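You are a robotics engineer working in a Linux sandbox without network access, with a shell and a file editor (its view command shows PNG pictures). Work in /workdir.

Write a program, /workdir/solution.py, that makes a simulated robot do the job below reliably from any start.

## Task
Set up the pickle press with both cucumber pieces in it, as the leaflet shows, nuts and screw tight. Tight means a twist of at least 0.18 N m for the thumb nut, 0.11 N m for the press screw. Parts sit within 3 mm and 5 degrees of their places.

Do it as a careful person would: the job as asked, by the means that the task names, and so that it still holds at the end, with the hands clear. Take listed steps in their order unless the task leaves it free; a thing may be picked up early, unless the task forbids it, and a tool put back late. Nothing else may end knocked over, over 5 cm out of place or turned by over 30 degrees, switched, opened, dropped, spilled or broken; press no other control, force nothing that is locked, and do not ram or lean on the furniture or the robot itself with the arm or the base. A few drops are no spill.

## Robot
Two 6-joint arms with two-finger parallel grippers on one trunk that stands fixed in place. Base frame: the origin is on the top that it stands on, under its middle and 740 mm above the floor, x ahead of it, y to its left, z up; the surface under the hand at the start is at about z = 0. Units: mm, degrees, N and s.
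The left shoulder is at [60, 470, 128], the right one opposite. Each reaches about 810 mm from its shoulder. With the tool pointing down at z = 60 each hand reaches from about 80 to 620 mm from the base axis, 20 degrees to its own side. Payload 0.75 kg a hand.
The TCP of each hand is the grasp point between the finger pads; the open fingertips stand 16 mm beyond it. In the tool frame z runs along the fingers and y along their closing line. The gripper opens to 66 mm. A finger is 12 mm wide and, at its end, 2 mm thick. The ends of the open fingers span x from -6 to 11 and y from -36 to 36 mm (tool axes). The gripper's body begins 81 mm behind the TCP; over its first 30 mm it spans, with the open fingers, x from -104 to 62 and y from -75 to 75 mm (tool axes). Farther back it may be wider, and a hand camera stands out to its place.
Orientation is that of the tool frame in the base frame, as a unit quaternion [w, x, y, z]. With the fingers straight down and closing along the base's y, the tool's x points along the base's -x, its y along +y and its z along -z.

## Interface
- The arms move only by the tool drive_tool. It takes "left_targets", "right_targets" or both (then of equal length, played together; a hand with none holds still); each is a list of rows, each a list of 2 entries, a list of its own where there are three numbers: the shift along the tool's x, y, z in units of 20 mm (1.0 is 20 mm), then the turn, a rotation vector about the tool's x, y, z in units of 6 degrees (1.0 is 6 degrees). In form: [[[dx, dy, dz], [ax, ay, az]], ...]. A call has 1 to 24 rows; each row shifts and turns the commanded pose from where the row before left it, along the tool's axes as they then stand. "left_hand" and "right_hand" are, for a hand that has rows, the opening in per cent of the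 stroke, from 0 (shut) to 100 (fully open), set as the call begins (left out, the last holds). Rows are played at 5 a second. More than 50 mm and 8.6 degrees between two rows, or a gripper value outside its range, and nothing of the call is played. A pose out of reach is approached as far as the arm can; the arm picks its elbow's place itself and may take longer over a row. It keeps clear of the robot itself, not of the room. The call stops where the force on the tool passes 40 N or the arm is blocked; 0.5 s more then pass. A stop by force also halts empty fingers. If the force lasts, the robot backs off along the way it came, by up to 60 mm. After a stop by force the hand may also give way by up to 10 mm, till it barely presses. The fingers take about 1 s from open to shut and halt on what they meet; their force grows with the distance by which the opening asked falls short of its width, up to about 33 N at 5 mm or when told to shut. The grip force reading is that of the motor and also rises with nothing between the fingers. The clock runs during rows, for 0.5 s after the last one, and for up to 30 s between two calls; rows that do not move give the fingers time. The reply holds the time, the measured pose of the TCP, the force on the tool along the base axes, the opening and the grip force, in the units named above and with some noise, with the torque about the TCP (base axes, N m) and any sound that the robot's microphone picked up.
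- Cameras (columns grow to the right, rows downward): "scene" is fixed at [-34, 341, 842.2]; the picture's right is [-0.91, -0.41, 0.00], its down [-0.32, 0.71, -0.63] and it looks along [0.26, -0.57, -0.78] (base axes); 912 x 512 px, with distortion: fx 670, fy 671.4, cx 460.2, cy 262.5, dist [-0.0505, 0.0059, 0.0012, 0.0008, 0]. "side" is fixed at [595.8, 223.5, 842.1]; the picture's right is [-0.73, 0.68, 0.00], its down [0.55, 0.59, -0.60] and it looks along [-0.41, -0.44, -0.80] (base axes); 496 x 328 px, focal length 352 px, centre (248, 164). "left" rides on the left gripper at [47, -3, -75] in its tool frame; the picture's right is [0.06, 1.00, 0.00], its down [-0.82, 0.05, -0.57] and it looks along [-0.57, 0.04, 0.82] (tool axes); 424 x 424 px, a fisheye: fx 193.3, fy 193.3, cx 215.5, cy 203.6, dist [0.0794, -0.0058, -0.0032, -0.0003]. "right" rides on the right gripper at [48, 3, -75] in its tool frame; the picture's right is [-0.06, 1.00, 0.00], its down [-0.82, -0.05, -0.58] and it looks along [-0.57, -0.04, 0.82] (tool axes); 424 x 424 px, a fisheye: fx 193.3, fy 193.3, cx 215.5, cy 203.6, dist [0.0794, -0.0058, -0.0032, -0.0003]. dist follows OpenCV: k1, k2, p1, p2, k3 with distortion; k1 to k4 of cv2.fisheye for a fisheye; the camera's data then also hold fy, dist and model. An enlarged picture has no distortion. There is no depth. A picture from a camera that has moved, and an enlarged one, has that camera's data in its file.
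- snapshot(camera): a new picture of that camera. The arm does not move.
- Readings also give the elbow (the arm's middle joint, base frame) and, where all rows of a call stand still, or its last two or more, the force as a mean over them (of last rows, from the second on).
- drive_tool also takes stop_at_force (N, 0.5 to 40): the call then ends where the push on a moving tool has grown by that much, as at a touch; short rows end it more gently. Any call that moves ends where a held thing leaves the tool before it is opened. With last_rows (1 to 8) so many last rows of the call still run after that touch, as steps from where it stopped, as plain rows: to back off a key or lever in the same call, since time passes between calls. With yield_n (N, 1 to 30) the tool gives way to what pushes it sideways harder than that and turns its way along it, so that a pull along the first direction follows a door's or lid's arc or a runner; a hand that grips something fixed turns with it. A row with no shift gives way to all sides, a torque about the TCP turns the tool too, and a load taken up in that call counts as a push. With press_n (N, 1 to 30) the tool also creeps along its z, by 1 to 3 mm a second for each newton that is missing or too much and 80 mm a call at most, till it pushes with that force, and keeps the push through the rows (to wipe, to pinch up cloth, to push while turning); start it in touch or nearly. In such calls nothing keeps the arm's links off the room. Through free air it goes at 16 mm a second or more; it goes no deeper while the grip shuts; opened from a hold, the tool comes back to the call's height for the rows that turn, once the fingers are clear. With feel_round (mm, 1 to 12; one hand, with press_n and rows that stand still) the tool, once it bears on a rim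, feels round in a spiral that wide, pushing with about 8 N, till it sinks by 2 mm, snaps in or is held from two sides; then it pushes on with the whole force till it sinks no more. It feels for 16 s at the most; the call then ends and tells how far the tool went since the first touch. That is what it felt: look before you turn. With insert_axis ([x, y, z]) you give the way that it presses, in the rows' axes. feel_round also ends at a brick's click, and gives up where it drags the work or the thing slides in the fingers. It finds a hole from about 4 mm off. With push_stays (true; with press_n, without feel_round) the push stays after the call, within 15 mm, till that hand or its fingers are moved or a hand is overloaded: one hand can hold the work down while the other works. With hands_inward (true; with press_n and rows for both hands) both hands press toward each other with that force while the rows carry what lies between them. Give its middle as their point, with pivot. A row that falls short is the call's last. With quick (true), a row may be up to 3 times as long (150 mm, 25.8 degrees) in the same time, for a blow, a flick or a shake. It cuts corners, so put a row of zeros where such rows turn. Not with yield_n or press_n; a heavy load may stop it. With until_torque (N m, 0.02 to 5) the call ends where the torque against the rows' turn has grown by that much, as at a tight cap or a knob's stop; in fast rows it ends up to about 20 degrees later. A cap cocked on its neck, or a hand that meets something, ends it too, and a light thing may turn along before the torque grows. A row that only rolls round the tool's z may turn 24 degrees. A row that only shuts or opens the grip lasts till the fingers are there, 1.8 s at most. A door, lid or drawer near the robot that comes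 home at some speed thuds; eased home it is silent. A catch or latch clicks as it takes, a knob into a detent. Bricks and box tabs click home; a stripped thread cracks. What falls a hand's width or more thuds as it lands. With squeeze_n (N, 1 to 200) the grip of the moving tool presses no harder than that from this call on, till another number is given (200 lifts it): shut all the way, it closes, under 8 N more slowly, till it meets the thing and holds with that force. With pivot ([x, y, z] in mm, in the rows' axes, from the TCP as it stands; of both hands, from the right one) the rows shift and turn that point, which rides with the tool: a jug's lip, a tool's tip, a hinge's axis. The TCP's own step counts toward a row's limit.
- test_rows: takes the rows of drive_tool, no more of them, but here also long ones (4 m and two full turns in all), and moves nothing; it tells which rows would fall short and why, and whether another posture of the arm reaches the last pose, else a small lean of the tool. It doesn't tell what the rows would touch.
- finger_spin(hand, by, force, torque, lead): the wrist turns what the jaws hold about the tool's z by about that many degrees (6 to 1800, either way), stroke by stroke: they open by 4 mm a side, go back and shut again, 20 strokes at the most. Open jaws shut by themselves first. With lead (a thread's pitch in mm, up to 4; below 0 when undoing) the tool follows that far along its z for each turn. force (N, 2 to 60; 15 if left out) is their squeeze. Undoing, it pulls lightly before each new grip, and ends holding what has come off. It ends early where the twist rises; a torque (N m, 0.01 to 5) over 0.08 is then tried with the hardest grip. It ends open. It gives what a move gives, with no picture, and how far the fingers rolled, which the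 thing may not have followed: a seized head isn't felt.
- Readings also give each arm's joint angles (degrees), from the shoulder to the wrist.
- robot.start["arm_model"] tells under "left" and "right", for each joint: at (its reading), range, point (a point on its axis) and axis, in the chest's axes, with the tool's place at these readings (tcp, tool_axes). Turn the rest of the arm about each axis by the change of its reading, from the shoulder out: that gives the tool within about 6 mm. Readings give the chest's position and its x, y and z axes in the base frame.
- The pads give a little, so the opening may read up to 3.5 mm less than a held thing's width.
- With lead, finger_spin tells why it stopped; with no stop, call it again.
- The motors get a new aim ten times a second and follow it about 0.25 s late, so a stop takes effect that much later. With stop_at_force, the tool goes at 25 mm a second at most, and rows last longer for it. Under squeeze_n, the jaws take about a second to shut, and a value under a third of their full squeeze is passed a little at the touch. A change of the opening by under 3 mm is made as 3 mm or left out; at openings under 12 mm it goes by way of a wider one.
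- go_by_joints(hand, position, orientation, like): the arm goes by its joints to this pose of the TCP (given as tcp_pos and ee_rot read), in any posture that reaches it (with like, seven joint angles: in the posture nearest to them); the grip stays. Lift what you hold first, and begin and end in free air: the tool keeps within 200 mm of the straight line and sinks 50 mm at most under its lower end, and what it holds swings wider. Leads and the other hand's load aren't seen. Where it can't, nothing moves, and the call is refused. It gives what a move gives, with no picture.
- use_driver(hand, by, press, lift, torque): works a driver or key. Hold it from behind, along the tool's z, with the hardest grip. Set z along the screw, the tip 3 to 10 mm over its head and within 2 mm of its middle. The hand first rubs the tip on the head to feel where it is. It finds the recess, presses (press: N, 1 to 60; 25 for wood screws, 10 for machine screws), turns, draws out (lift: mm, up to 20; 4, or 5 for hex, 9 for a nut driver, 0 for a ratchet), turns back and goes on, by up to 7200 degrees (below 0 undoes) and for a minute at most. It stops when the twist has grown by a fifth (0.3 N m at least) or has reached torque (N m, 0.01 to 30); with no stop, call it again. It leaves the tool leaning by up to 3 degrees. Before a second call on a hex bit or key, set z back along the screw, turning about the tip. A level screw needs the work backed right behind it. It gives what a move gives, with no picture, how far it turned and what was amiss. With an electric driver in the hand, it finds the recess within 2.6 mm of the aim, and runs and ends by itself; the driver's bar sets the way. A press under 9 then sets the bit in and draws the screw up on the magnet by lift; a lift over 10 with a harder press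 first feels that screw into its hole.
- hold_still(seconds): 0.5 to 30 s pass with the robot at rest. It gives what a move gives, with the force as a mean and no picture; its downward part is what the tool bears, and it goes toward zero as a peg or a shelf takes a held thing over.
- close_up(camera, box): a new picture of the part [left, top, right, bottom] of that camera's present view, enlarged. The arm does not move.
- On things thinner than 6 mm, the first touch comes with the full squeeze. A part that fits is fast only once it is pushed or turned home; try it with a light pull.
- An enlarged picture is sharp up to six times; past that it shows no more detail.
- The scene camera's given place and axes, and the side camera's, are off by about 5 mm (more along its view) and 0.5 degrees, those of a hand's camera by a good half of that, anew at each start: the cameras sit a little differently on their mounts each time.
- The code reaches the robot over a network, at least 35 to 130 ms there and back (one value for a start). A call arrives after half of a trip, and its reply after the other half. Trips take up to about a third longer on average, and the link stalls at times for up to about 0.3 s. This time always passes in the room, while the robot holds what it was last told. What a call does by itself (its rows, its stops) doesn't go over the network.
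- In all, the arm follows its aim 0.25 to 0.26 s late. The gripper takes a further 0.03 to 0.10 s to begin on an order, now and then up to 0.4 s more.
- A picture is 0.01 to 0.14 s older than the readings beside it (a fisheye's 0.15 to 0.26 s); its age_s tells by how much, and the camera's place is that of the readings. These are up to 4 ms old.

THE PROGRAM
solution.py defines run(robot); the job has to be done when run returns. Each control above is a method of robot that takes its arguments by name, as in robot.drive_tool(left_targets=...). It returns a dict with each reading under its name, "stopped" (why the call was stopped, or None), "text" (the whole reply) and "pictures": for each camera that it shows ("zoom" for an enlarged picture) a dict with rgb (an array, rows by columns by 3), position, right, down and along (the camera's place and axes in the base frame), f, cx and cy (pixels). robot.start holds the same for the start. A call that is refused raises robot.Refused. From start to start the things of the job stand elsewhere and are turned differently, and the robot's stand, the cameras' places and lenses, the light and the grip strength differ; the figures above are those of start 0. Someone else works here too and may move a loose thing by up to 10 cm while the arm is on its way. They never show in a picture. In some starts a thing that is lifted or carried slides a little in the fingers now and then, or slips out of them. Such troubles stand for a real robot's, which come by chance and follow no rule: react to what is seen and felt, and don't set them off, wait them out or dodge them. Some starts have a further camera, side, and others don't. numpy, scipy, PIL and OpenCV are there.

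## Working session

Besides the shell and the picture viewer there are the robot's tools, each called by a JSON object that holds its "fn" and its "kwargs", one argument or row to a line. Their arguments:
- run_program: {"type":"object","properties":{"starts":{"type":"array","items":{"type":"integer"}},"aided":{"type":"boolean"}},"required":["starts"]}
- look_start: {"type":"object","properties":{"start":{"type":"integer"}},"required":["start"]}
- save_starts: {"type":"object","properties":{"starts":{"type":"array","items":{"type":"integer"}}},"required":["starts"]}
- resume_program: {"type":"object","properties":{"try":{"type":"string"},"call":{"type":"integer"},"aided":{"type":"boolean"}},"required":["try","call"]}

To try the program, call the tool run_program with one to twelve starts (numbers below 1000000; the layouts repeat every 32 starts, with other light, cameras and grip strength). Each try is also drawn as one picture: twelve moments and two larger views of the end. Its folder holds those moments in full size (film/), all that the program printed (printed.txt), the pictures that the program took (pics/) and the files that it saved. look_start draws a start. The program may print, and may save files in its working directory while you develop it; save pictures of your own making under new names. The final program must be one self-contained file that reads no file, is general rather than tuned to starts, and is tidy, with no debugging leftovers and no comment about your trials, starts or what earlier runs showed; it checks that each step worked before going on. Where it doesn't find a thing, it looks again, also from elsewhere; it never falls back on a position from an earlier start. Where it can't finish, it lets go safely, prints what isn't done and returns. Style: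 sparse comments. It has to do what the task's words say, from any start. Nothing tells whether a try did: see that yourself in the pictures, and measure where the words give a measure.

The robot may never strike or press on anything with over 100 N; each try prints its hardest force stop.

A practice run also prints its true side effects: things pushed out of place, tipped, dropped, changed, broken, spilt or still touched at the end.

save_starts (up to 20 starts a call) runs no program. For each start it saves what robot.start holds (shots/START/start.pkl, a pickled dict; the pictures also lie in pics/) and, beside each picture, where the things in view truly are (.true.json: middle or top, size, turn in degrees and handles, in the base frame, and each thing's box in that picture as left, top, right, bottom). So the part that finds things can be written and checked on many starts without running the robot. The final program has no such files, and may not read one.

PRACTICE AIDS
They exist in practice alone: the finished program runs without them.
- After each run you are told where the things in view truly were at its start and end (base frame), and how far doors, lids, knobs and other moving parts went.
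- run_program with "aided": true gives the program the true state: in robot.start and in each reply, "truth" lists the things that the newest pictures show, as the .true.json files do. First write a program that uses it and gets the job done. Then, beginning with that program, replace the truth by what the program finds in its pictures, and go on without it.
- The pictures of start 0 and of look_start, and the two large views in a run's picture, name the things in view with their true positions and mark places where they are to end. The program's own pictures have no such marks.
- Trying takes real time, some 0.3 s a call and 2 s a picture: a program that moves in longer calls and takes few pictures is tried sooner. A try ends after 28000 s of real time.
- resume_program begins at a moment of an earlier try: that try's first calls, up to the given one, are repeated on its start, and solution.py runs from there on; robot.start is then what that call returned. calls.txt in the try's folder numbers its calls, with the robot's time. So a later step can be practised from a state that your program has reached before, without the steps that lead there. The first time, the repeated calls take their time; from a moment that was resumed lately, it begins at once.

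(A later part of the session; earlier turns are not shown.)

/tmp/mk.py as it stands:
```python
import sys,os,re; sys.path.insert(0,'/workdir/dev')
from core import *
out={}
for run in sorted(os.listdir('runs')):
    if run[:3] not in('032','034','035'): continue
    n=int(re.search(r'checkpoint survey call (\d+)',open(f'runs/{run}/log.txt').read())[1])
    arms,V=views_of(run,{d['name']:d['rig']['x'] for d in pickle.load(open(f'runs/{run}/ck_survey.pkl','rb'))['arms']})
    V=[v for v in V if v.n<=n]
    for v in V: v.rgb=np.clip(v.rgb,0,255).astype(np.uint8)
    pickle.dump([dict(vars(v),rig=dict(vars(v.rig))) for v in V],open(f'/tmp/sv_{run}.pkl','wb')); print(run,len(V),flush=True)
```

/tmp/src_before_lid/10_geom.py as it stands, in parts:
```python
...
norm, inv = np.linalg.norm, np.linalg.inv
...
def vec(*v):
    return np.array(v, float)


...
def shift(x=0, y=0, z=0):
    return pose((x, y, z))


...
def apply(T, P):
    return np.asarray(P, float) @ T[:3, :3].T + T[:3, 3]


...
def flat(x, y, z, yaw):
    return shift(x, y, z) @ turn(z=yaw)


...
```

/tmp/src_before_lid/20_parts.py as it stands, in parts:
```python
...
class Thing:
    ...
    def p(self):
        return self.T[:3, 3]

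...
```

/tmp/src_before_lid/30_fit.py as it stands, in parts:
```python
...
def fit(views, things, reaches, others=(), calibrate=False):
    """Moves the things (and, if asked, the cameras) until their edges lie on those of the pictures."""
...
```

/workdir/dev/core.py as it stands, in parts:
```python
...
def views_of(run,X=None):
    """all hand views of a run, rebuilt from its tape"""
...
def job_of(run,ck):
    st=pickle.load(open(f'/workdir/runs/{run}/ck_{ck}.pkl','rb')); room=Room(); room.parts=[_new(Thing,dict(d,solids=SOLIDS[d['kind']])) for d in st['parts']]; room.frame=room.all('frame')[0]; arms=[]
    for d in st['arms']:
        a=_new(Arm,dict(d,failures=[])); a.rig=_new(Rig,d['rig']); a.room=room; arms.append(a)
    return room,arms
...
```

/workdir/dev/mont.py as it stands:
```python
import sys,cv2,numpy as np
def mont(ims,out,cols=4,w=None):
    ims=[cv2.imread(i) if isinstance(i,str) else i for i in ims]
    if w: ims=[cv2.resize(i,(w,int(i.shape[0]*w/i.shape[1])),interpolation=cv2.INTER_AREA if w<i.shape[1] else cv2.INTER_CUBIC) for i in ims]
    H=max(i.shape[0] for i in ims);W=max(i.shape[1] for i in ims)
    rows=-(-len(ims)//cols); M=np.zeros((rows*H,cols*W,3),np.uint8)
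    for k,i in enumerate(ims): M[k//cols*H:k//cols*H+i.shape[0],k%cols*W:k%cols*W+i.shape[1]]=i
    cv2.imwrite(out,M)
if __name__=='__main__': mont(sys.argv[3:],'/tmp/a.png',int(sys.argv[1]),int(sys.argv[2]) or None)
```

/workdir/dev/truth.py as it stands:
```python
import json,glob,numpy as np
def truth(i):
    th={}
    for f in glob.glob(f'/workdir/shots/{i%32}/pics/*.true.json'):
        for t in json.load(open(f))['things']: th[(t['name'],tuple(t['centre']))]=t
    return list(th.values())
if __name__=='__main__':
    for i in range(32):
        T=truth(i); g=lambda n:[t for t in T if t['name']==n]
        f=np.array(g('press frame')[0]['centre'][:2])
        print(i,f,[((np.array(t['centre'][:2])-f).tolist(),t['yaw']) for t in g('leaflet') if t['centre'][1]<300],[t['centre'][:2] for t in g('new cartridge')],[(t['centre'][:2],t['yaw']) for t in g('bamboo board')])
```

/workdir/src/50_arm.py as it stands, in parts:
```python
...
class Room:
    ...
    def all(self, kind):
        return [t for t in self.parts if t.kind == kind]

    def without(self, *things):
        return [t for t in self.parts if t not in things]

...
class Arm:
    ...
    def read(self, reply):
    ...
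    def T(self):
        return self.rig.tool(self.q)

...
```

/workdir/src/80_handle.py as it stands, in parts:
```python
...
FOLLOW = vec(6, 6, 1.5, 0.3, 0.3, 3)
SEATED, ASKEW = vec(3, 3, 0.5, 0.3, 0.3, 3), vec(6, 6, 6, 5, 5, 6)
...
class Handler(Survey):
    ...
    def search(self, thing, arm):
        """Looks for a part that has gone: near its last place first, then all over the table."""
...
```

```bash
cd /workdir; for r in runs/059_*; do echo "== $r"; sed -n '/checkpoint tighten_screw/,$p' $r/log.txt | grep -E "ASTRAY|SLIDE|==|!!|TIGHTEN|FIND|Error" | cut -c1-125 | sed 's/  */ /g'; done
```

```text
== runs/059_start148
[ 904.6] == checkpoint tighten_screw call 573
[ 907.3] ASTRAY #576 1.98 dish [-1.17 1.19 22.43] lid [-1.03 1.65 56.46] yaw -0.2
[ 946.9] ASTRAY #599 2.18 dish [-1.41 1.07 22.59] lid [-1.36 1.68 56.28] yaw -0.2
[ 946.9] == spoil (-3, -3, 0)
[ 964.4] SLIDE #610 right way [ 4.78 -1.83 0. ] at [415.94 -85.33 64.28] F [-4.5 -1.2 7. ] lean 0
[1005.7] TIGHTEN #641 True q5 9 M 0.43 lag 1.61 w 40.0
[1011.0] == mend
[1014.1] ASTRAY #649 3.71 dish [-0.91 -0.03 22.96] lid [-2.86 -2.35 56.04] yaw -0.2
[1055.3] ASTRAY #674 3.59 dish [-0.86 -0.16 23.08] lid [-2.76 -2.27 55.8 ] yaw -0.1
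[1071.4] SLIDE #684 right way [-2.25 2.47 -0. ] at [415.08 -84.08 63.92] F [ 1.8 -2.5 9.6] lean 0
[1077.3] ASTRAY #688 1.43 dish [-0.6 -0.02 22.92] lid [ 0.14 1.26 55.77] yaw 1.1
[1124.5] TIGHTEN #724 True q5 10 M 0.43 lag 1.71 w 39.7
[1133.1] ASTRAY #732 1.13 dish [-0.89 -0.03 22.95] lid [ 0.06 0.4 55.77] yaw 0.6
== runs/059_start149
[ 814.6] == checkpoint tighten_screw call 500
[ 816.8] ASTRAY #503 1.26 dish [-0.49 1.13 21.73] lid [ 0.19 0.19 55.22] yaw 0.1
[ 856.0] ASTRAY #528 1.20 dish [-0.47 1.15 21.8 ] lid [ 0.15 0.23 55.01] yaw 0.0
[ 856.0] == spoil (0, 4.5, 0)
[ 874.0] SLIDE #539 right way [-4.49 0.07 0. ] at [ 341.04 -104.32 63.27] F [6.1 5.3 2.9] lean 0
[ 910.1] TIGHTEN #568 True q5 12 M 0.47 lag 1.78 w 40.5
[ 915.6] == mend
[ 918.3] ASTRAY #576 2.21 dish [ 0.92 0.87 21.87] lid [ 0.61 2.35 54.93] yaw -1.0
== runs/059_start150
[ 754.7] == checkpoint tighten_screw call 468
[ 757.3] ASTRAY #471 0.87 dish [-0.68 1.2 22.49] lid [-0.56 0.55 55.96] yaw 0.2
[ 794.0] ASTRAY #494 1.03 dish [-0.77 1.34 22.39] lid [-0.73 0.68 56.12] yaw 0.1
[ 794.0] == spoil (3, 3, 0)
[ 814.0] SLIDE #506 right way [-2.1 3.65 0. ] at [394.9 -27.91 64.46] F [-2.3 -4.5 3.7] lean 1
[ 856.5] TIGHTEN #537 True q5 9 M 0.65 lag 2.47 w 40.0
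[ 861.4] == mend
[ 864.4] ASTRAY #545 3.50 dish [ 0.22 0.65 22.14] lid [ 3.01 1.39 56.13] yaw 0.1
[ 900.5] ASTRAY #568 3.71 dish [ 0.24 0.62 21.86] lid [ 3.18 1.44 56.05] yaw 0.1
[ 916.1] SLIDE #576 right way [ 1.14 -3.29 -0. ] at [396.38 -38.46 64.42] F [6.5 9.2 2.5] lean 1
[ 925.1] ASTRAY #581 1.34 dish [ 0.32 0.52 21.91] lid [ 0.64 1. 55.92] yaw -0.4
[ 961.1] TIGHTEN #609 True q5 7 M 0.57 lag 2.36 w 39.8
[ 967.9] ASTRAY #617 1.44 dish [ 0.19 0.46 21.81] lid [ 0.46 1.01 55.86] yaw -0.4
== runs/059_start151
[ 854.7] == checkpoint tighten_screw call 517
[ 857.7] ASTRAY #520 1.27 dish [-0.47 0.87 22.21] lid [-1.36 0.31 55.71] yaw -0.1
[ 892.9] ASTRAY #541 1.94 dish [-0.99 0.86 22.56] lid [-1.91 0.47 55.78] yaw -0.3
[ 892.9] == spoil (0, -4.5, 0)
[ 913.5] SLIDE #556 right way [5.14 1.91 0. ] at [ 393.17 -148.83 63.15] F [-1.2 1.1 12.2] lean 0
[ 947.1] TIGHTEN #582 True q5 6 M 0.61 lag 2.40 w 40.0
[ 951.7] == mend
[ 954.6] ASTRAY #590 2.16 dish [-0.22 0.71 22.54] lid [-1.3 -1.32 55.8 ] yaw -0.1
== runs/059_start152
[ 759.6] == checkpoint tighten_screw call 481
[ 761.9] ASTRAY #484 1.30 dish [ 0.6 0.99 22.43] lid [ 0.69 0.79 55.99] yaw -0.1
[ 797.8] ASTRAY #507 1.41 dish [ 0.78 0.99 22.79] lid [ 0.85 0.78 56.09] yaw -0.1
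[ 797.8] == spoil (-3, -3, 0)
[ 813.1] SLIDE #517 right way [ 4.39 -3.55 0. ] at [ 396.66 -170.2 63.45] F [-0.1 4.4 14.8] lean 0
[ 848.6] TIGHTEN #546 True q5 7 M 0.56 lag 2.45 w 40.5
[ 852.9] == mend
[ 855.4] ASTRAY #554 3.54 dish [ 0.31 0.38 22.54] lid [-2.44 -2.04 56.06] yaw -0.2
[ 890.2] ASTRAY #576 3.53 dish [ 0.36 0.35 22.42] lid [-2.46 -2.03 55.97] yaw -0.2
[ 905.5] SLIDE #586 right way [-2.3 2.4 -0. ] at [ 392.08 -159.65 63.54] F [ 3.8 0. 11.9] lean 0
[ 911.1] ASTRAY #590 0.85 dish [ 0.85 0.34 22.53] lid [-0.04 0. 55.83] yaw -0.0
[ 946.8] TIGHTEN #617 True q5 5 M 0.45 lag 2.22 w 40.5
[ 953.5] ASTRAY #625 0.75 dish [ 0.94 0.4 22.48] lid [ 0.19 0.02 55.66] yaw 0.1
== runs/059_start153
[ 729.4] == checkpoint tighten_screw call 464
[ 731.6] ASTRAY #467 0.70 dish [-0.06 -0.29 22.06] lid [-0.58 0.07 55.73] yaw -0.3
[ 769.2] ASTRAY #490 0.77 dish [-0.02 -0.29 22.04] lid [-0.57 0.05 55.59] yaw -0.4
[ 769.2] == spoil (3, 3, 0)
[ 791.7] SLIDE #502 left way [-2.63 3.68 0. ] at [348.2 -20.17 63.2 ] F [ 4.7 -9.7 11.9] lean 0
[ 837.8] TIGHTEN #536 True q5 11 M 0.43 lag 1.53 w 39.8
[ 843.4] == mend
[ 845.9] ASTRAY #544 3.44 dish [ 0.7 -0.25 22.19] lid [ 2.87 1.63 55.46] yaw -0.7
[ 881.8] ASTRAY #566 3.32 dish [ 0.62 -0.19 21.96] lid [ 2.68 1.74 55.19] yaw -0.5
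[ 897.1] SLIDE #576 right way [ 1.88 -2.35 -0. ] at [ 352.78 -105.57 63.94] F [0.9 2.9 0.2] lean 0
[ 902.3] ASTRAY #580 2.55 dish [ 0.41 -0.32 21.91] lid [-1.72 -1.84 55.17] yaw -1.4
[ 917.6] SLIDE #590 right way [-1.55 2.01 -0. ] at [ 352.12 -103.61 63.12] F [ 6.7 3.2 14. ] lean 0
[ 923.2] ASTRAY #594 1.46 dish [ 0.52 -0.14 21.95] lid [-0.34 0.89 55.42] yaw -0.8
[ 960.4] TIGHTEN #624 True q5 9 M 0.44 lag 1.85 w 40.0
[ 967.9] ASTRAY #632 1.19 dish [ 0.49 -0.2 21.95] lid [-0.31 0.52 55.51] yaw -0.9
== runs/059_start154
[ 782.0] == checkpoint tighten_screw call 470
[ 785.5] ASTRAY #473 1.87 dish [ 0.33 1.13 22.12] lid [ 0.42 1.82 56.04] yaw 0.3
[ 821.9] ASTRAY #495 1.87 dish [ 0.23 0.97 22.14] lid [ 0.34 1.81 56.09] yaw 0.3
[ 821.9] == spoil (0, 4.5, 0)
[ 841.6] SLIDE #508 right way [-2.68 -0.33 0. ] at [ 386.07 -159.71 63.89] F [-1.1 -1.4 6.5] lean 0
[ 875.2] TIGHTEN #534 True q5 7 M 0.52 lag 2.11 w 40.5
[ 879.7] == mend
[ 883.3] ASTRAY #542 3.56 dish [ 0.38 1.08 22.18] lid [ 0.46 3.66 55.99] yaw 0.0
[ 920.7] ASTRAY #564 3.57 dish [ 0.39 0.97 22.24] lid [ 0.5 3.57 55.92] yaw -0.1
[ 936.2] SLIDE #574 right way [ 3.06 -0.29 -0. ] at [ 390.05 -151.76 63.63] F [-2.9 1.2 11.4] lean 0
[ 941.7] ASTRAY #578 1.32 dish [ 0.23 0.85 22.21] lid [-0.68 1.15 55.8 ] yaw -0.1
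[ 976.2] TIGHTEN #604 True q5 7 M 0.43 lag 1.94 w 40.5
[ 984.2] ASTRAY #612 1.32 dish [ 0.07 0.81 22.26] lid [-0.78 1.16 55.7 ] yaw -0.0
== runs/059_start155
[ 749.0] == checkpoint tighten_screw call 468
[ 751.2] ASTRAY #471 3.09 dish [-0.05 1.26 22.07] lid [ 0.29 2.94 56.16] yaw -0.3
[ 785.2] ASTRAY #492 3.05 dish [-0.37 1.14 22.13] lid [ 0.07 2.85 55.76] yaw -0.2
[ 785.2] == spoil (0, 4.5, 0)
[ 804.3] SLIDE #505 right way [-1.45 -0.24 0. ] at [ 340.86 -149.53 63.83] F [1.4 1.8 6.7] lean 0
[ 841.9] TIGHTEN #537 True q5 12 M 0.45 lag 1.88 w 40.6
[ 846.4] == mend
[ 848.8] ASTRAY #545 3.23 dish [ 0.29 0.9 22.12] lid [ 0.5 2.99 55.37] yaw -0.5
[ 881.7] ASTRAY #566 3.18 dish [ 0.3 0.82 22.13] lid [ 0.42 2.95 55.17] yaw -0.5
[ 900.7] SLIDE #580 right way [ 2.6 -0.17 -0. ] at [ 344.52 -149.63 63.58] F [-0.6 1.5 10.6] lean 0
[ 906.1] ASTRAY #584 1.74 dish [ 0.4 0.8 22.31] lid [-0.12 1.67 55.28] yaw -0.3
[ 921.2] SLIDE #595 right way [ 1.3 0.39 -0. ] at [ 344.11 -149.86 63.85] F [-4.1 -3.7 6.1] lean 0
[ 926.6] ASTRAY #599 1.26 dish [ 0.51 0.56 22.26] lid [ 0.5 0.98 55.31] yaw -0.3
[ 965.6] TIGHTEN #632 True q5 12 M 0.37 lag 1.73 w 40.6
[ 972.3] ASTRAY #640 1.26 dish [ 0.42 0.52 22.25] lid [ 0.35 0.98 55.27] yaw -0.3
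== runs/059_start156
[ 779.0] == checkpoint tighten_screw call 475
[ 781.2] ASTRAY #478 0.77 dish [-0.09 1.05 21.83] lid [ 0.52 0.58 55.58] yaw 0.5
[ 819.3] ASTRAY #501 1.45 dish [ 1.04 0.59 21.79] lid [ 1.64 0.1 55.2 ] yaw 0.2
[ 819.3] == spoil (0, -4.5, 0)
[ 834.8] SLIDE #511 right way [ 4.69 -1.48 0. ] at [ 350.89 -104.05 62.78] F [-1. 2.9 11. ] lean 0
[ 875.3] TIGHTEN #545 True q5 17 M 0.39 lag 1.91 w 40.2
[ 879.9] == mend
[ 882.7] ASTRAY #553 2.51 dish [ 0.92 0.33 21.77] lid [ 1.2 -2.2 55.11] yaw 0.1
[ 920.4] ASTRAY #576 2.49 dish [ 1.04 0.36 21.78] lid [ 1.36 -2.14 55.09] yaw 0.1
[ 936.8] SLIDE #586 right way [-2.43 -0.56 -0. ] at [ 346.57 -104.53 62.81] F [ 3.4 3. 12.5] lean 0
[ 942.2] ASTRAY #590 0.59 dish [ 0.91 0.56 21.82] lid [ 0.67 0.38 55.06] yaw 0.1
[ 982.2] TIGHTEN #621 True q5 9 M 0.43 lag 1.81 w 39.7
[ 989.2] ASTRAY #629 0.69 dish [ 1.06 0.44 21.76] lid [ 0.89 0.02 55.06] yaw 0.2
== runs/059_start157
[ 744.8] == checkpoint tighten_screw call 458
[ 747.3] ASTRAY #461 1.29 dish [ 0.35 0.63 21.9 ] lid [-0.77 0.1 55.11] yaw -0.2
[ 789.4] ASTRAY #487 1.28 dish [ 0.37 0.61 21.95] lid [-0.79 0.17 54.95] yaw -0.2
[ 789.4] == spoil (-3, -3, 0)
[ 805.4] SLIDE #497 right way [ 2.87 -2.28 0. ] at [ 381.15 -165.77 62. ] F [ 0.3 4.3 14.5] lean 0
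[ 843.2] TIGHTEN #524 True q5 7 M 0.36 lag 1.61 w 39.9
[ 848.1] == mend
[ 850.8] ASTRAY #532 3.83 dish [-0.19 -0.36 21.97] lid [-3.03 -2.1 54.88] yaw -0.5
[ 888.5] ASTRAY #555 3.66 dish [-0.01 -0.33 22.02] lid [-2.83 -2.01 54.75] yaw -0.5
[ 910.6] SLIDE #570 right way [-2.12 3. -0. ] at [ 379.68 -152.44 62.25] F [ 6. 1.4 15.1] lean 0
[ 916.6] ASTRAY #574 1.57 dish [ 0.33 -0.02 22.09] lid [ 0.05 1.68 54.42] yaw -0.6
[ 955.0] TIGHTEN #603 True q5 11 M 0.45 lag 1.91 w 39.5
[ 963.4] ASTRAY #611 1.60 dish [ 0.32 -0.07 22.07] lid [-0.09 1.59 54.34] yaw -0.8
== runs/059_start158
[ 735.9] == checkpoint tighten_screw call 467
[ 738.1] ASTRAY #470 2.28 dish [-1.05 0.67 22.38] lid [-2.09 0.69 55.61] yaw 0.3
[ 773.5] ASTRAY #492 2.66 dish [-1.43 0.67 22.23] lid [-2.53 0.68 55.27] yaw 0.2
[ 773.5] == spoil (0, 4.5, 0)
[ 790.9] SLIDE #503 right way [-3.83 2.38 0. ] at [ 372.51 -154.12 63.6 ] F [-4.7 -6.2 3.8] lean 0
[ 830.0] TIGHTEN #535 True q5 9 M 0.53 lag 2.28 w 40.0
[ 834.3] == mend
[ 836.9] ASTRAY #543 2.77 dish [-0.52 0.91 22.02] lid [ 0.46 2.61 54.9 ] yaw 0.0
[ 874.0] ASTRAY #566 2.68 dish [-0.58 0.9 22. ] lid [ 0.43 2.55 54.69] yaw 0.1
[ 889.3] SLIDE #576 right way [ 2.2 -0.57 -0. ] at [ 379.88 -163.8 62.88] F [ 3.4 6.3 14.4] lean 0
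[ 895.0] ASTRAY #580 2.12 dish [-0.81 0.9 22.03] lid [-1.49 1.3 54.78] yaw 0.2
[ 909.6] SLIDE #590 right way [ 0.86 1.18 -0. ] at [ 380.21 -154.92 62.94] F [ 4.6 3.1 13.6] lean 0
[ 915.3] ASTRAY #594 1.19 dish [-0.7 0.78 22.05] lid [-0.74 0.84 54.7 ] yaw 0.5
[ 967.2] TIGHTEN #635 True q5 9 M 0.31 lag 1.74 w 39.6
[ 974.3] ASTRAY #643 1.26 dish [-0.84 0.78 22.09] lid [-0.86 0.86 54.82] yaw 0.5
== runs/059_start159
[ 706.5] == checkpoint tighten_screw call 441
[ 709.7] ASTRAY #444 1.00 dish [-0.28 -0.13 22.33] lid [-1.54 -0.28 56.1 ] yaw -0.1
[ 743.3] ASTRAY #465 0.94 dish [-0.21 0.06 22.35] lid [-1.55 -0.1 55.98] yaw -0.1
[ 743.3] == spoil (0, -4.5, 0)
[ 758.2] SLIDE #475 right way [4.7 1.23 0. ] at [ 397. -148.54 65.2 ] F [-5.2 -1.5 4.7] lean 0
[ 792.5] TIGHTEN #501 True q5 6 M 0.49 lag 2.13 w 40.3
[ 797.1] == mend
[ 814.0] !! lid_astray Failed the lid could not be seen under the yoke 1966
```

```bash
cd /workdir; sed -n '/== mend/,$p' runs/059_start159/log.txt | cut -c1-150; sed -n '/== mend/,$p' runs/059_start149/log.txt | cut -c1-150; cat dev/show.py; cat dev/core.py | head -70; cat src/30_fit.py
```

```text
[ 797.1] == mend
[ 800.7]   refit #509 True frame [ 391.89 -115.65    1.06] h94.5 t0.7 s0.99/159
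[ 800.7]   refit #509 True dish [ 392.49 -115.03   23.55] h94.6 t0.8 s0.87/142
[ 800.7]   refit #509 False lid [ 391.62 -115.54   57.05] h94.4 t0.6 s0.97/134
[ 803.6]   refit #512 True frame [ 391.2  -115.13    0.65] h94.2 t0.7 s0.99/167
[ 803.6]   refit #512 True dish [ 392.22 -114.68   23.1 ] h94.0 t0.7 s0.77/127
[ 803.6]   refit #512 False lid [ 390.94 -115.     56.64] h94.1 t0.6 s0.97/134
[ 809.2]   refit #515 True frame [ 389.47 -115.29    1.01] h94.3 t0.8 s0.99/184
[ 809.2]   refit #515 True dish [ 390.38 -114.58   23.4 ] h94.3 t0.8 s1.00/164
[ 809.2]   refit #515 False lid [ 389.26 -114.98   57.  ] h94.2 t0.7 s0.97/134
[ 814.0]   refit #518 True frame [ 392.05 -114.8     1.04] h94.5 t0.8 s1.00/165
[ 814.0]   refit #518 True dish [ 392.64 -114.44   23.48] h94.6 t0.8 s0.90/147
[ 814.0]   refit #518 False lid [ 391.83 -114.52   57.03] h94.3 t0.7 s0.97/134
[ 814.0] !! lid_astray Failed the lid could not be seen under the yoke 1966
[ 814.0] Traceback (most recent call last):
  File "trial", line 13, in run
  File "x", line 18, in <module>
  File "solution.py", line 1987, in centre_lid
    if self.lid_astray(arm) < 2.3:
       ~~~~~~~~~~~~~~~^^^^^
  File "hooks", line 40, in g
  File "solution.py", line 1966, in lid_astray
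    raise Failed("the lid could not be seen under the yoke")
<run_path>.Failed: the lid could not be seen under the yoke

[ 814.0] wall 843
[ 915.6] == mend
[ 918.3]   refit #576 True frame [347.08 -69.5   -0.19] h88.2 t0.2 s0.98/169
[ 918.3]   refit #576 True dish [346.32 -68.57  21.68] h88.2 t0.2 s0.84/128
[ 918.3]   refit #576 True lid [344.96 -68.85  54.75] h87.1 t0.2 s0.70/84
[ 918.3]   ASTRAY #576 2.21 dish [ 0.92  0.87 21.87] lid [ 0.61  2.35 54.93] yaw -1.0
[ 922.1] wall 981
import sys; sys.path.insert(0,'/workdir/dev')
from core import *
arms,V=views_of(sys.argv[1]); N=list(map(int,sys.argv[3:])) or [v.n for v in V if v.zoom][-12:]; print(N)
ims=[draw(v,[]) for n in N for v in V if v.n==n]
mont(ims,'/tmp/a.png',min(len(ims),int(sys.argv[2])),{1:900,2:620,3:480}.get(int(sys.argv[2]),400))
import glob,pickle,sys,time
sys.path.insert(0,'/workdir/dev')
for _f in sorted(glob.glob('/workdir/src/*.py')): exec(compile(open(_f).read(),_f,'exec'))
from mont import mont
from truth import truth
np.set_printoptions(precision=2,suppress=True,linewidth=170)
SHO={'left':vec(60,470,128),'right':vec(60,-470,128)}
def tp(r,h): q=r[h+'_ee_rot']; return pose(r[h+'_tcp_pos'],Rotation.from_quat([*q[1:],q[0]]).as_matrix())
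def load(run,rigs=None):
    d=pickle.load(open(f'/workdir/runs/{run}/rec.pkl','rb'))
    rigs=rigs or {h:Rig(SHO[h],inv(tp(d['start'],h))@camera_pose(d['start']['pictures'][h])) for h in SHO}
    V=[]
    for r in d['rec']:
        h=r['cam']; v=View(r['pic'],rigs[h],joints(SHO[h],tp(r['read'],h)),r['read'][h+'_gripper_width']) if h in SHO else View(r['pic'])
        v.tag=r['tag']; v.cam=h; v.zoom=r['box'] is not None; V.append(v)
    return rigs,V
NAMES={'enamel dish':'dish','cucumber piece':'cucumber','drop lid':'lid','yoke bar':'yoke','thumb nut':'nut','press screw':'screw','bamboo board':'board','screw stand':'stand','press frame':'frame'}
def true_things(i):
    out=[]
    for t in truth(i):
        k=NAMES.get(t['name']); c=t['centre']
        if k=='cucumber': out.append(Thing(k,flat(*c,t['yaw'])@turn(y=90)))
        elif k=='screw': out.append(Thing(k,flat(*c,t['yaw'])@turn(y=-90)@shift(z=20)))
        elif k: out.append(Thing(k,flat(c[0],c[1],0,t['yaw'])))
    return out
def draw(v,things,up=1.0,mask=False):
    im=cv2.resize(np.clip(v.rgb,0,255).astype(np.uint8)[...,::-1],None,fx=up,fy=up,interpolation=cv2.INTER_CUBIC)
    for t in things:
        for g in t.edges(v.origin):
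            if len(g[0]):
                for u in v.project(apply(t.T,g[0])):
                    if abs(u).max()<3000: cv2.circle(im,(int(((u[0]+.5)*up-.5)*8),int(((u[1]+.5)*up-.5)*8)),7,(255,0,255),-1,cv2.LINE_AA,3)
    if mask:
        m=cv2.resize(v.mask,im.shape[1::-1],interpolation=cv2.INTER_NEAREST); cv2.drawContours(im,cv2.findContours(m,cv2.RETR_LIST,cv2.CHAIN_APPROX_NONE)[0],-1,(0,255,255),1)
    return im
def report(matches):
    import collections; D=collections.defaultdict(list)
    for m in matches:
        r=-misses(m)/m['scale']
        for k in set(m['group']): s=(m['group']==k); D[(m['thing'].kind,k)].append((r[s&m['found']],s.sum()))
    for k in sorted(D):
        r=np.concatenate([x[0] for x in D[k]]); n=sum(x[1] for x in D[k])
        if len(r): print(k[0],int(k[1]),f'{len(r)}/{n} out {np.median(r):.2f} mad {np.median(abs(r-np.median(r))):.2f}')
def tape(run):
    out=[]
    with open(f'/workdir/runs/{run}/tape.pkl','rb') as f:
        while True:
            try: out.append(pickle.load(f))
            except EOFError: return out
def views_of(run,X=None):
    """all hand views of a run, rebuilt from its tape"""
    Tp=tape(run); dec=lambda p:dict(p,rgb=cv2.imdecode(p['rgb'],1))
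    import os; root,n0=run,0
    while os.path.exists(f'/workdir/runs/{root}/base.txt'):
        root,n=open(f'/workdir/runs/{root}/base.txt').read().split(); n0=n0 or int(n)
    s0=pickle.load(open(f'/workdir/runs/{root}/tape.pkl','rb'))[2]
    class R: start=dict(s0,pictures={c:dec(p) for c,p in s0['pictures'].items()})
    arms={h:Arm(R,h,Room()) for h in SHO}; V=[]
    if X is None:
        try: X=pickle.load(open(f'/workdir/runs/{run}/rigs.pkl','rb'))
        except FileNotFoundError: X={}
    for h in X: arms[h].rig.x=np.array(X[h])
    for h in arms: arms[h].read(Tp[0][2])
    for n,(name,k,r) in enumerate([x for x in Tp[1:] if 'refused' not in x[2]],1+n0):
        if 'right_tcp_pos' in r:
            for h in arms:
                if h+'_targets' in k or k.get('hand')==h: arms[h].read(r)
        if name in('snapshot','close_up') and 'pictures' in r:
            h=k['camera']; p=dec(list(r['pictures'].values())[0]); a=arms.get(h)
            v=View(p,a.rig,a.q,a.width,a.gain if name=='close_up' else None) if a else View(p)


# ---------------------------------------------------------------- fitting outlines to pictures

SLACK = vec(0.15, 0.15, 0.15, 0.06, 0.06, 0.06)  # how far one view may lie off what its arm's figures say


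def hidden(P, origin, thing, others):
    """Which points lie behind something, seen from origin."""
    d = origin - P
    steps = np.minimum(np.geomspace(2.5, 160, 26)[None, :], norm(d, axis=1)[:, None])
    Q = P[:, None] + unit(d)[:, None] * steps[..., None]
    out = thing.distance(Q).min(1) < -1.0
    for other in others:
        if other is not thing and other.distance(P).min() < 160:
            out |= other.distance(Q).min(1) < 0.5
    return out


def strength(profile, look, step, width):
    """How much the colours along each search line look like the wanted edge, place by place."""
    lag = int(round((1 if look in ("steel", "tip", "bead", "dark", "hole") else 1.5) / step))
    rise = np.roll(profile, -lag, 1) - np.roll(profile, lag, 1)
    rise /= np.clip(profile.mean((1, 2), keepdims=True) / 120, 0.5, 1)
    if look in ("steel", "tip"):
        return norm(rise, axis=2) * 0.6
    rise = rise @ np.float32(LOOKS[look])
    if look == "bead":
        half, at = np.round(np.maximum(width, 2) / 2 / step).astype(int)[:, None], np.arange(rise.shape[1])
        inner, outer = (np.take_along_axis(rise, (at + s * half) % len(at), 1) for s in (-1, 1))
        return 1.5 * np.sqrt(np.maximum(-inner, 0) * np.maximum(outer, 0))
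    return rise


def match_edges(view, thing, reach, others):
    """Finds the thing's edges within reach (mm) of where its pose puts them."""
    mask = view.mask * (thing.kind != "fingers")
    groups = [g for g in thing.edges(view.origin) if len(g[0]) and (g[3] != "tip" or reach < 3.1)]
    if not groups:
        return None
    local, tangent, outward = (np.vstack([g[k] for g in groups]) for k in range(3))
    group = np.concatenate([np.full(len(g[0]), k) for k, g in enumerate(groups)])
    P, R = apply(thing.T, local), thing.T[:3, :3]
    uv = view.project(P)
    keep = view.inside(uv)
    if keep.any():
        keep[keep] = (sample(mask, uv[keep][:, None])[:, 0] == 0) & ~hidden(P[keep], view.origin, thing, others)
    if keep.sum() < 4:
        return None
    local, P, uv, group = local[keep], P[keep], uv[keep], group[keep]
    along = (view.project(P + 0.1 * tangent[keep] @ R.T) - uv) * 10
    normal = unit(along[:, ::-1] * (1, -1))
    normal *= np.sign(((view.project(P + 0.1 * outward[keep] @ R.T) - uv) * normal).sum(1))[:, None]
    across = unit(np.cross(P - view.origin, tangent[keep] @ R.T))
    scale = norm(view.project(P + 0.1 * across) - uv, axis=1) * 10
    span = float(np.clip(reach * np.median(scale), 1.5, 70))
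    step = 0.5 if span < 10 else 1.0
    pad = 3 + (1.6 * scale.max() if thing.kind == "dish" else 0)
    s = np.arange(-int((span + pad) / step), int((span + pad) / step) + 1) * step
    lines = uv[:, None] + s[None, :, None] * normal[:, None]
    profile = sum(sample(view.rgb, lines + k * unit(along)[:, None]) for k in (-1, 0, 1)) / 3
    score = np.zeros(lines.shape[:2], np.float32)
    for k, g in enumerate(groups):
        if (group == k).any():
            score[group == k] = strength(profile[group == k], g[3], step, 3 * scale[group == k])
    peak = (score >= np.roll(score, 1, 1)) & (score > np.roll(score, -1, 1)) & (np.abs(s) <= span)
    peak &= view.inside(lines) & (sample(mask, lines) == 0)
    best = np.clip((score * peak * (1 - 0.5 * (s / span) ** 2)).argmax(1), 1, len(s) - 2)
    a, b, c = (score[np.arange(len(best)), best + k] for k in (-1, 0, 1))
    offset = s[best] + step * np.clip((a - c) / (2 * (a - 2 * b + c) - 1e-6), -0.5, 0.5)
    found = (b > 11) & peak[np.arange(len(best)), best]
    lobed = np.array([g[3] == "red" for g in groups])[group]
    noise, near = np.hypot(0.9, scale * np.where(lobed, LOBES, 0.3)), np.hypot(1, scale * np.where(lobed, LOBES, 0.8))
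    return dict(view=view, thing=thing, local=local, target=uv + offset[:, None] * normal, normal=normal,
                found=found, scale=scale, span=span, noise=noise, near=near, group=group)


def scan(view, thing, others, reach, step, yaws=(0,)):
    """The thing's pose, shifted and turned on its floor, in which its edges best meet those of the picture."""
    groups = [g for g in thing.edges(view.origin) if g[3] in LOOKS]
    local, outward = (np.vstack([g[k] for g in groups]) for k in (0, 2))
    looks = np.vstack([np.tile(np.float32(LOOKS[g[3]]), (len(g[0]), 1)) for g in groups])
    keep = np.flatnonzero(~hidden(apply(thing.T, local), view.origin, thing, others))
    keep, best = keep[::1 + len(keep) // 70], (0, thing.T)
    shifts = np.mgrid[-reach:reach + 0.1:step, -reach:reach + 0.1:step, 0:1].reshape(3, -1).T
    for yaw in yaws if len(keep) else ():
        T = nudge(thing.T, vec(0, 0, 0, 0, 0, yaw))
        inner, outer = (view.project(apply(T, local[keep] + s * outward[keep]) + shifts[:, None]) for s in (-step, step))
        rise = ((sample(view.rgb, outer) - sample(view.rgb, inner)) * looks[keep]).sum(-1)
        score = (np.clip(rise, -10, 35) * (view.shows(inner) & view.shows(outer))).sum(1)
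        best = max(best, (score.max(), pose(shifts[score.argmax()]) @ T), key=lambda b: b[0])
    return best[1]


def misses(m):
    return ((m["view"].project(apply(m["thing"].T, m["local"])) - m["target"]) * m["normal"]).sum(1)


def fit(views, things, reaches, others=(), calibrate=False):
    """Moves the things (and, if asked, the cameras) until their edges lie on those of the pictures."""
    loose = list(views) if calibrate else []
    rigs = list({id(v.rig): v.rig for v in loose}.values())
    at, size = {}, 0
    for item in list(things) + loose + rigs:
        at[id(item)] = slice(size, size + (14 if isinstance(item, Rig) else 6))
        size = at[id(item)].stop
    begin = [t.T for t in things]
    sigma = np.concatenate([t.sigma for t in things] + [SLACK] * len(loose) + [r.sigma for r in rigs])
    axes = np.eye(size)
    for t in things:
        axes[at[id(t)], at[id(t)]] = np.kron(np.eye(2), t.axes)
    prior = axes @ np.diag(sigma ** -2.0) @ axes.T
    for reach in reaches:
        matches = [match_edges(v, t, reach, others) for v in views for t in things]
        matches = [m for m in matches if m]
        for narrow in (2, 3.5, 5):
            drift = np.concatenate([between(T, t.T) for T, t in zip(begin, things)] + [v.slack for v in loose]
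                                   + [r.x - r.mean for r in rigs])
            H, g = prior.copy(), prior @ drift
            by_rig = {id(v): v.rig.jacobian(v.q) for v in loose}
            for m in matches:
                view, thing = m["view"], m["thing"]
                P = apply(thing.T, m["local"])
                uv, r = view.project(P), misses(m)
                pull = np.column_stack([((view.project(P + 0.05 * e) - uv) * m["normal"]).sum(1) * 20 for e in np.eye(3)])
                J = np.zeros((len(P), size))
                J[:, at[id(thing)]] = np.hstack([pull, np.radians(np.cross(P - thing.p, pull))])
                if calibrate:
                    J[:, at[id(view)]] = by_view = -np.hstack([pull, np.radians(np.cross(P - view.origin, pull))])
                    J[:, at[id(view.rig)]] = by_view @ by_rig[id(view)]
                w = m["found"] / (1 + (r / np.maximum(m["span"] / narrow, 0.6 * m["noise"])) ** 2) ** 2 / m["noise"] ** 2
                H += J.T @ (J * w[:, None])
                g += J.T @ (w * r)
            move = -np.linalg.solve(H, g)
            for t in things:
                t.T = nudge(t.T, move[at[id(t)]])
            for r in rigs:
                r.x = r.x + move[at[id(r)]]
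            for v in loose:
                v.slack = v.slack + move[at[id(v)]]
            for v in views:
                v.place()
    for t in things:
        good = [m["found"] & (np.abs(misses(m)) < m["near"]) for m in matches if m["thing"] is t]
        t.seen = int(sum(g.sum() for g in good))
        t.support = t.seen / max(1, sum(len(g) for g in good))
    return matches
```

```bash
cd /workdir; python3 dev/show.py 059_start159 2 509 512 515 518 && cp /tmp/a.png /tmp/a1.png; python3 dev/show.py 059_start149 2 503 576
```

```text
[509, 512, 515, 518]
[503, 576]
```

View /tmp/a1.png

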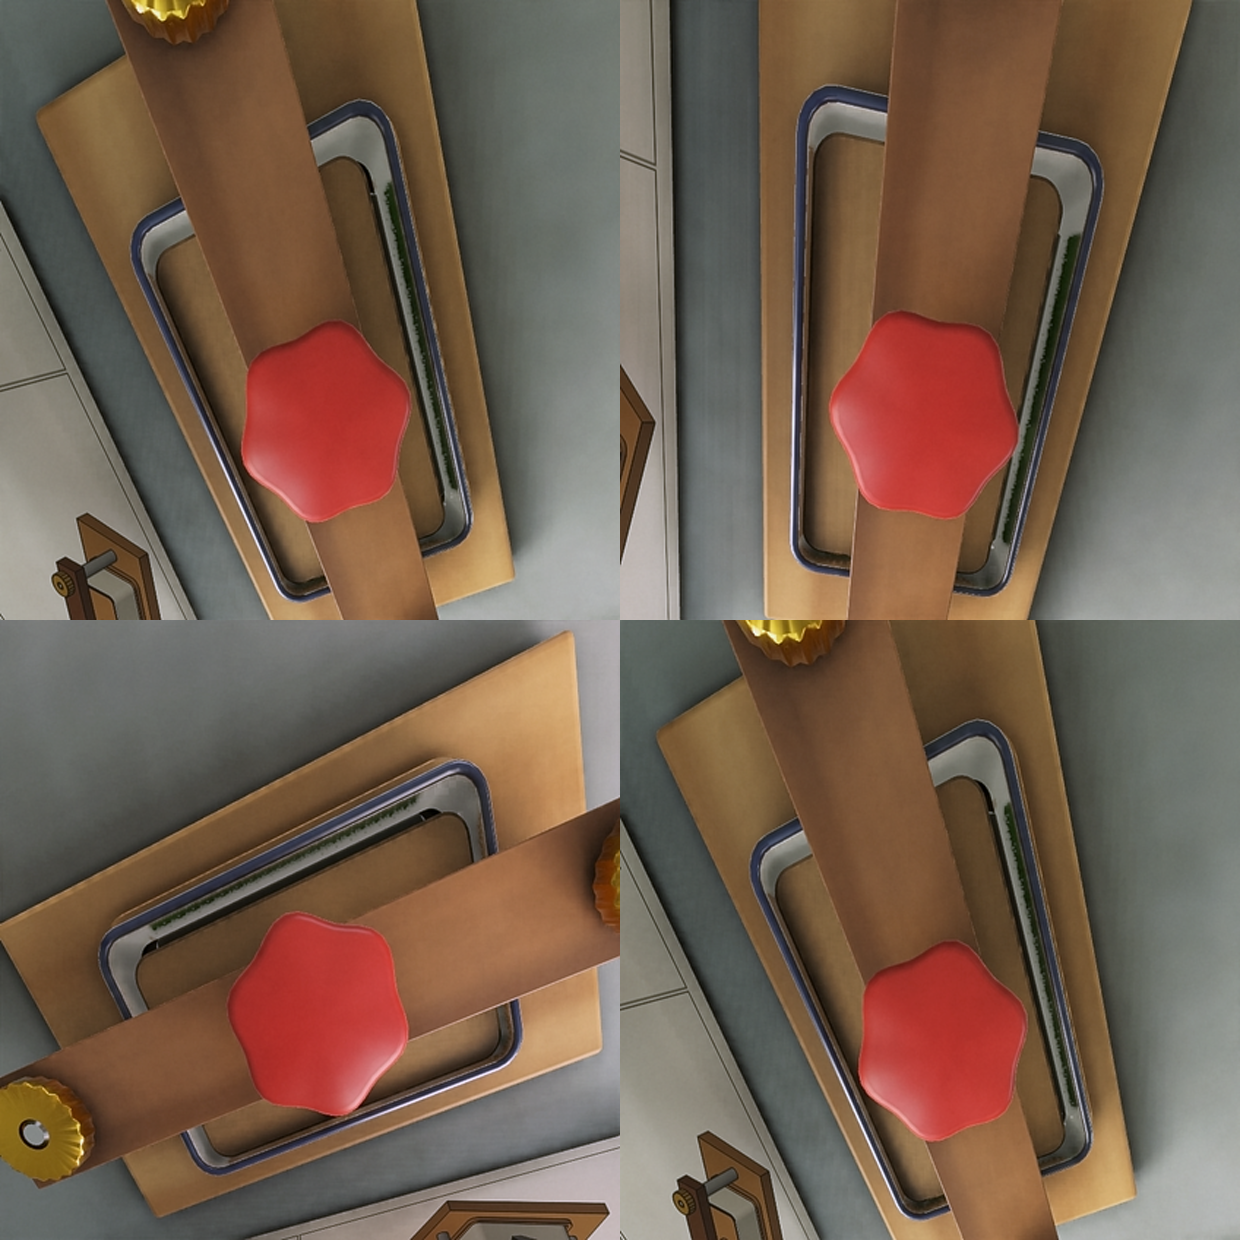

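View /tmp/a.png

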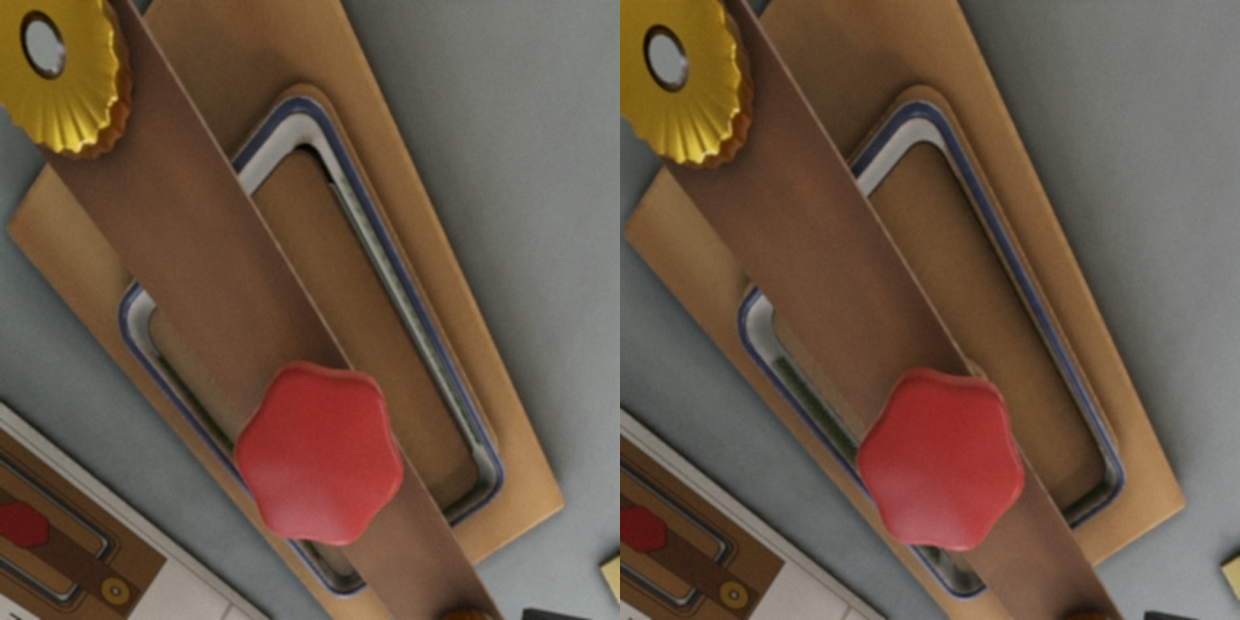

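```bash
cd /workdir; cat > dev/lidfit.py <<'E'
import sys,re,os; sys.path.insert(0,'/workdir/dev')
from core import *
for run in sys.argv[1:]:
    L=open(f'/workdir/runs/{run}/log.txt').read().split('checkpoint tighten_screw')[1].splitlines()
    arms,V=views_of(run); room,A=job_of(run,'tighten_screw'); F0=room.frame.T; print(run)
    S={t:t.T for t in room.parts}; built=[t for t in room.parts if t.kind in('frame','dish','lid','yoke','nut','screw','cucumber')]
    for i,l in enumerate(L):
        g=re.search(r'refit #(\d+) True frame \[([^\]]*)\] h(\S+) t\S+ s([\d.]+)',l)
        if not(g and i+1<len(L) and ' dish ' in L[i+1] and 'refit' in L[i+1]): continue
        n=int(g[1]); F=flat(*map(float,g[2].split()),float(g[3])); vs=[v for v in V if v.n in(n-1,n)]
        for t in built: t.T=F@inv(F0)@S[t]
        fr,dish,lid=(room.all(k)[0] for k in('frame','dish','lid'))
        f=Thing('frame',fr.T,FOLLOW); fit(vs[:1],[f],(6,3,2,1.1),room.without(fr)); ch=f.T@inv(fr.T)
        for t in built: t.T=ch@t.T
        d=Thing('dish',dish.T,SEATED); fit(vs,[d],(4,2.5,1.6,1.1),room.without(dish)); dish.T=d.T
        out=[]
        for x,y in((0,0),(2,2),(2,-2),(-2,2),(-2,-2)):
            t=Thing('lid',dish.T@shift(x,y,33.6),SEATED); fit(vs,[t],(3,2,1.1),room.without(lid)); out.append((t.seen,t.support,apply(inv(dish.T),t.p)))
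        m=re.search(r'dish \[([^\]]*)\] lid \[([^\]]*)\]',L[i+3]); old=(vec(*map(float,m[2].split()))-vec(*map(float,m[1].split()))).round(1) if m else None
        print(' ',n,'old',old,'cam',apply(inv(dish.T),vs[0].origin).round(0),' | '.join(f'{s} {u:.2f} {p[:2].round(1)}' for s,u,p in sorted(out,key=lambda o:-o[0])[::2]))
E
python3 dev/lidfit.py 059_start149 059_start159 059_start151 059_start154 059_start155 059_start157 059_start158 059_start152
```

```text
059_start149
  576 old [-0.3  1.5 33.1] cam [-34.  25. 274.] 89 0.74 [0.  2.4] | 72 0.60 [0.  1.2] | 36 0.29 [-0.4 -1.4]
059_start159
  509 old None cam [-16.   7. 275.] 88 0.61 [ 0.5 -2.9] | 59 0.42 [0.6 1.4] | 55 0.40 [0.6 1.4]
  512 old None cam [-19.  -1. 276.] 95 0.64 [ 0.7 -2.6] | 56 0.39 [0.8 2.1] | 48 0.33 [-0.2  1.9]
  515 old None cam [  3.  15. 277.] 96 0.65 [ 0.9 -2.6] | 44 0.32 [0.7 1.4] | 42 0.31 [0.7 1.5]
  518 old None cam [-17.  10. 276.] 90 0.62 [ 0.5 -2.9] | 52 0.39 [0.8 1.2] | 49 0.37 [0.3 1.5]
059_start151
  590 old [-1.1 -2.  33.3] cam [ -9.  13. 279.] 95 0.72 [-1. -2.] | 81 0.62 [-1.  -1.9] | 41 0.33 [-1.1  1.5]
059_start154
  542 old [ 0.1  2.6 33.8] cam [ 11.  -7. 282.] 110 0.86 [-0.  -2.5] | 106 0.82 [-0.1 -2.1] | 30 0.22 [-0.1  0. ]
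  564 old [ 0.1  2.6 33.7] cam [  9. -14. 281.] 100 0.79 [-0.1 -2.2] | 95 0.75 [-0.1 -2.1] | 31 0.23 [-0.2  0.9]
  578 old [-0.9  0.3 33.6] cam [ 11.  -6. 282.] 132 0.99 [ 0.9 -0.3] | 132 0.99 [ 0.9 -0.3] | 132 0.99 [ 0.8 -0.3]
  612 old [-0.8  0.3 33.4] cam [ 12.  -7. 282.] 136 1.00 [ 0.8 -0.4] | 135 0.99 [ 0.8 -0.4] | 135 0.99 [ 0.8 -0.4]
059_start155
  545 old [ 0.2  2.1 33.2] cam [ -9.  10. 282.] 107 0.80 [0.3 2. ] | 107 0.80 [0.1 2.2] | 27 0.18 [ 0.2 -1.5]
  566 old [ 0.1  2.1 33. ] cam [-12.  14. 278.] 101 0.78 [0.2 2. ] | 99 0.77 [0.2 2. ] | 27 0.20 [ 0.2 -0.8]
  584 old [-0.5  0.9 33. ] cam [-11.  10. 280.] 128 0.97 [-0.5  0.9] | 128 0.97 [-0.5  0.9] | 128 0.97 [-0.5  0.9]
  599 old [-0.   0.4 33. ] cam [-10.  12. 281.] 130 0.98 [0.1 0.4] | 130 0.98 [0.1 0.4] | 130 0.98 [0.1 0.4]
  640 old [-0.1  0.5 33. ] cam [-11.  12. 279.] 130 0.98 [-0.   0.4] | 130 0.98 [0.  0.4] | 130 0.98 [-0.   0.4]
059_start157
  532 old [-2.8 -1.7 32.9] cam [ 10. -16. 283.] 104 0.75 [2.8 1.8] | 69 0.51 [-0.3  1.8] | 22 0.17 [-1.5 -0.3]
  555 old [-2.8 -1.7 32.7] cam [ 13. -12. 285.] 113 0.77 [2.8 1.7] | 81 0.57 [2.6 0.9] | 19 0.14 [-1.6 -1.5]
  574 old [-0.3  1.7 32.3] cam [  9. -14. 283.] 125 0.96 [ 0.4 -1.7] | 125 0.96 [ 0.4 -1.7] | 34 0.25 [0.4 2. ]
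  611 old [-0.4  1.7 32.3] cam [  9. -15. 283.] 128 1.00 [ 0.5 -1.7] | 127 0.99 [ 0.5 -1.7] | 29 0.22 [0.3 0.5]
059_start158
  543 old [ 1.   1.7 32.9] cam [ -6.  13. 279.] 101 0.80 [0.9 1.7] | 100 0.79 [0.9 1.7] | 26 0.20 [ 1.1 -1.3]
  566 old [ 1.   1.6 32.7] cam [ -6.  16. 279.] 98 0.78 [1.  1.6] | 98 0.78 [0.9 1.6] | 31 0.23 [ 0.9 -1.2]
  580 old [-0.7  0.4 32.8] cam [ -6.  11. 281.] 127 0.98 [-0.7  0.3] | 127 0.98 [-0.7  0.3] | 127 0.98 [-0.7  0.3]
  594 old [-0.   0.1 32.7] cam [ -8.  13. 280.] 127 0.98 [-0. -0.] | 127 0.98 [ 0. -0.] | 127 0.98 [-0. -0.]
  643 old [-0.   0.1 32.7] cam [ -6.  15. 280.] 127 0.98 [-0.  0.] | 127 0.98 [-0.  0.] | 126 0.97 [-0.  0.]
059_start152
  554 old [-2.8 -2.4 33.5] cam [  6.  -8. 277.] 88 0.59 [2.9 2.4] | 45 0.31 [2.9 0.4] | 33 0.23 [0.4 0.4]
  576 old [-2.8 -2.4 33.6] cam [  9.  -8. 279.] 84 0.58 [2.9 2.4] | 47 0.32 [2.1 0.5] | 34 0.23 [0.8 0.4]
  590 old [-0.9 -0.3 33.3] cam [  7. -10. 278.] 134 0.93 [0.9 0.4] | 134 0.93 [1.  0.4] | 134 0.93 [0.9 0.4]
  625 old [-0.8 -0.4 33.2] cam [  7. -10. 280.] 138 0.96 [0.7 0.5] | 137 0.95 [0.8 0.5] | 137 0.95 [0.7 0.5]
```

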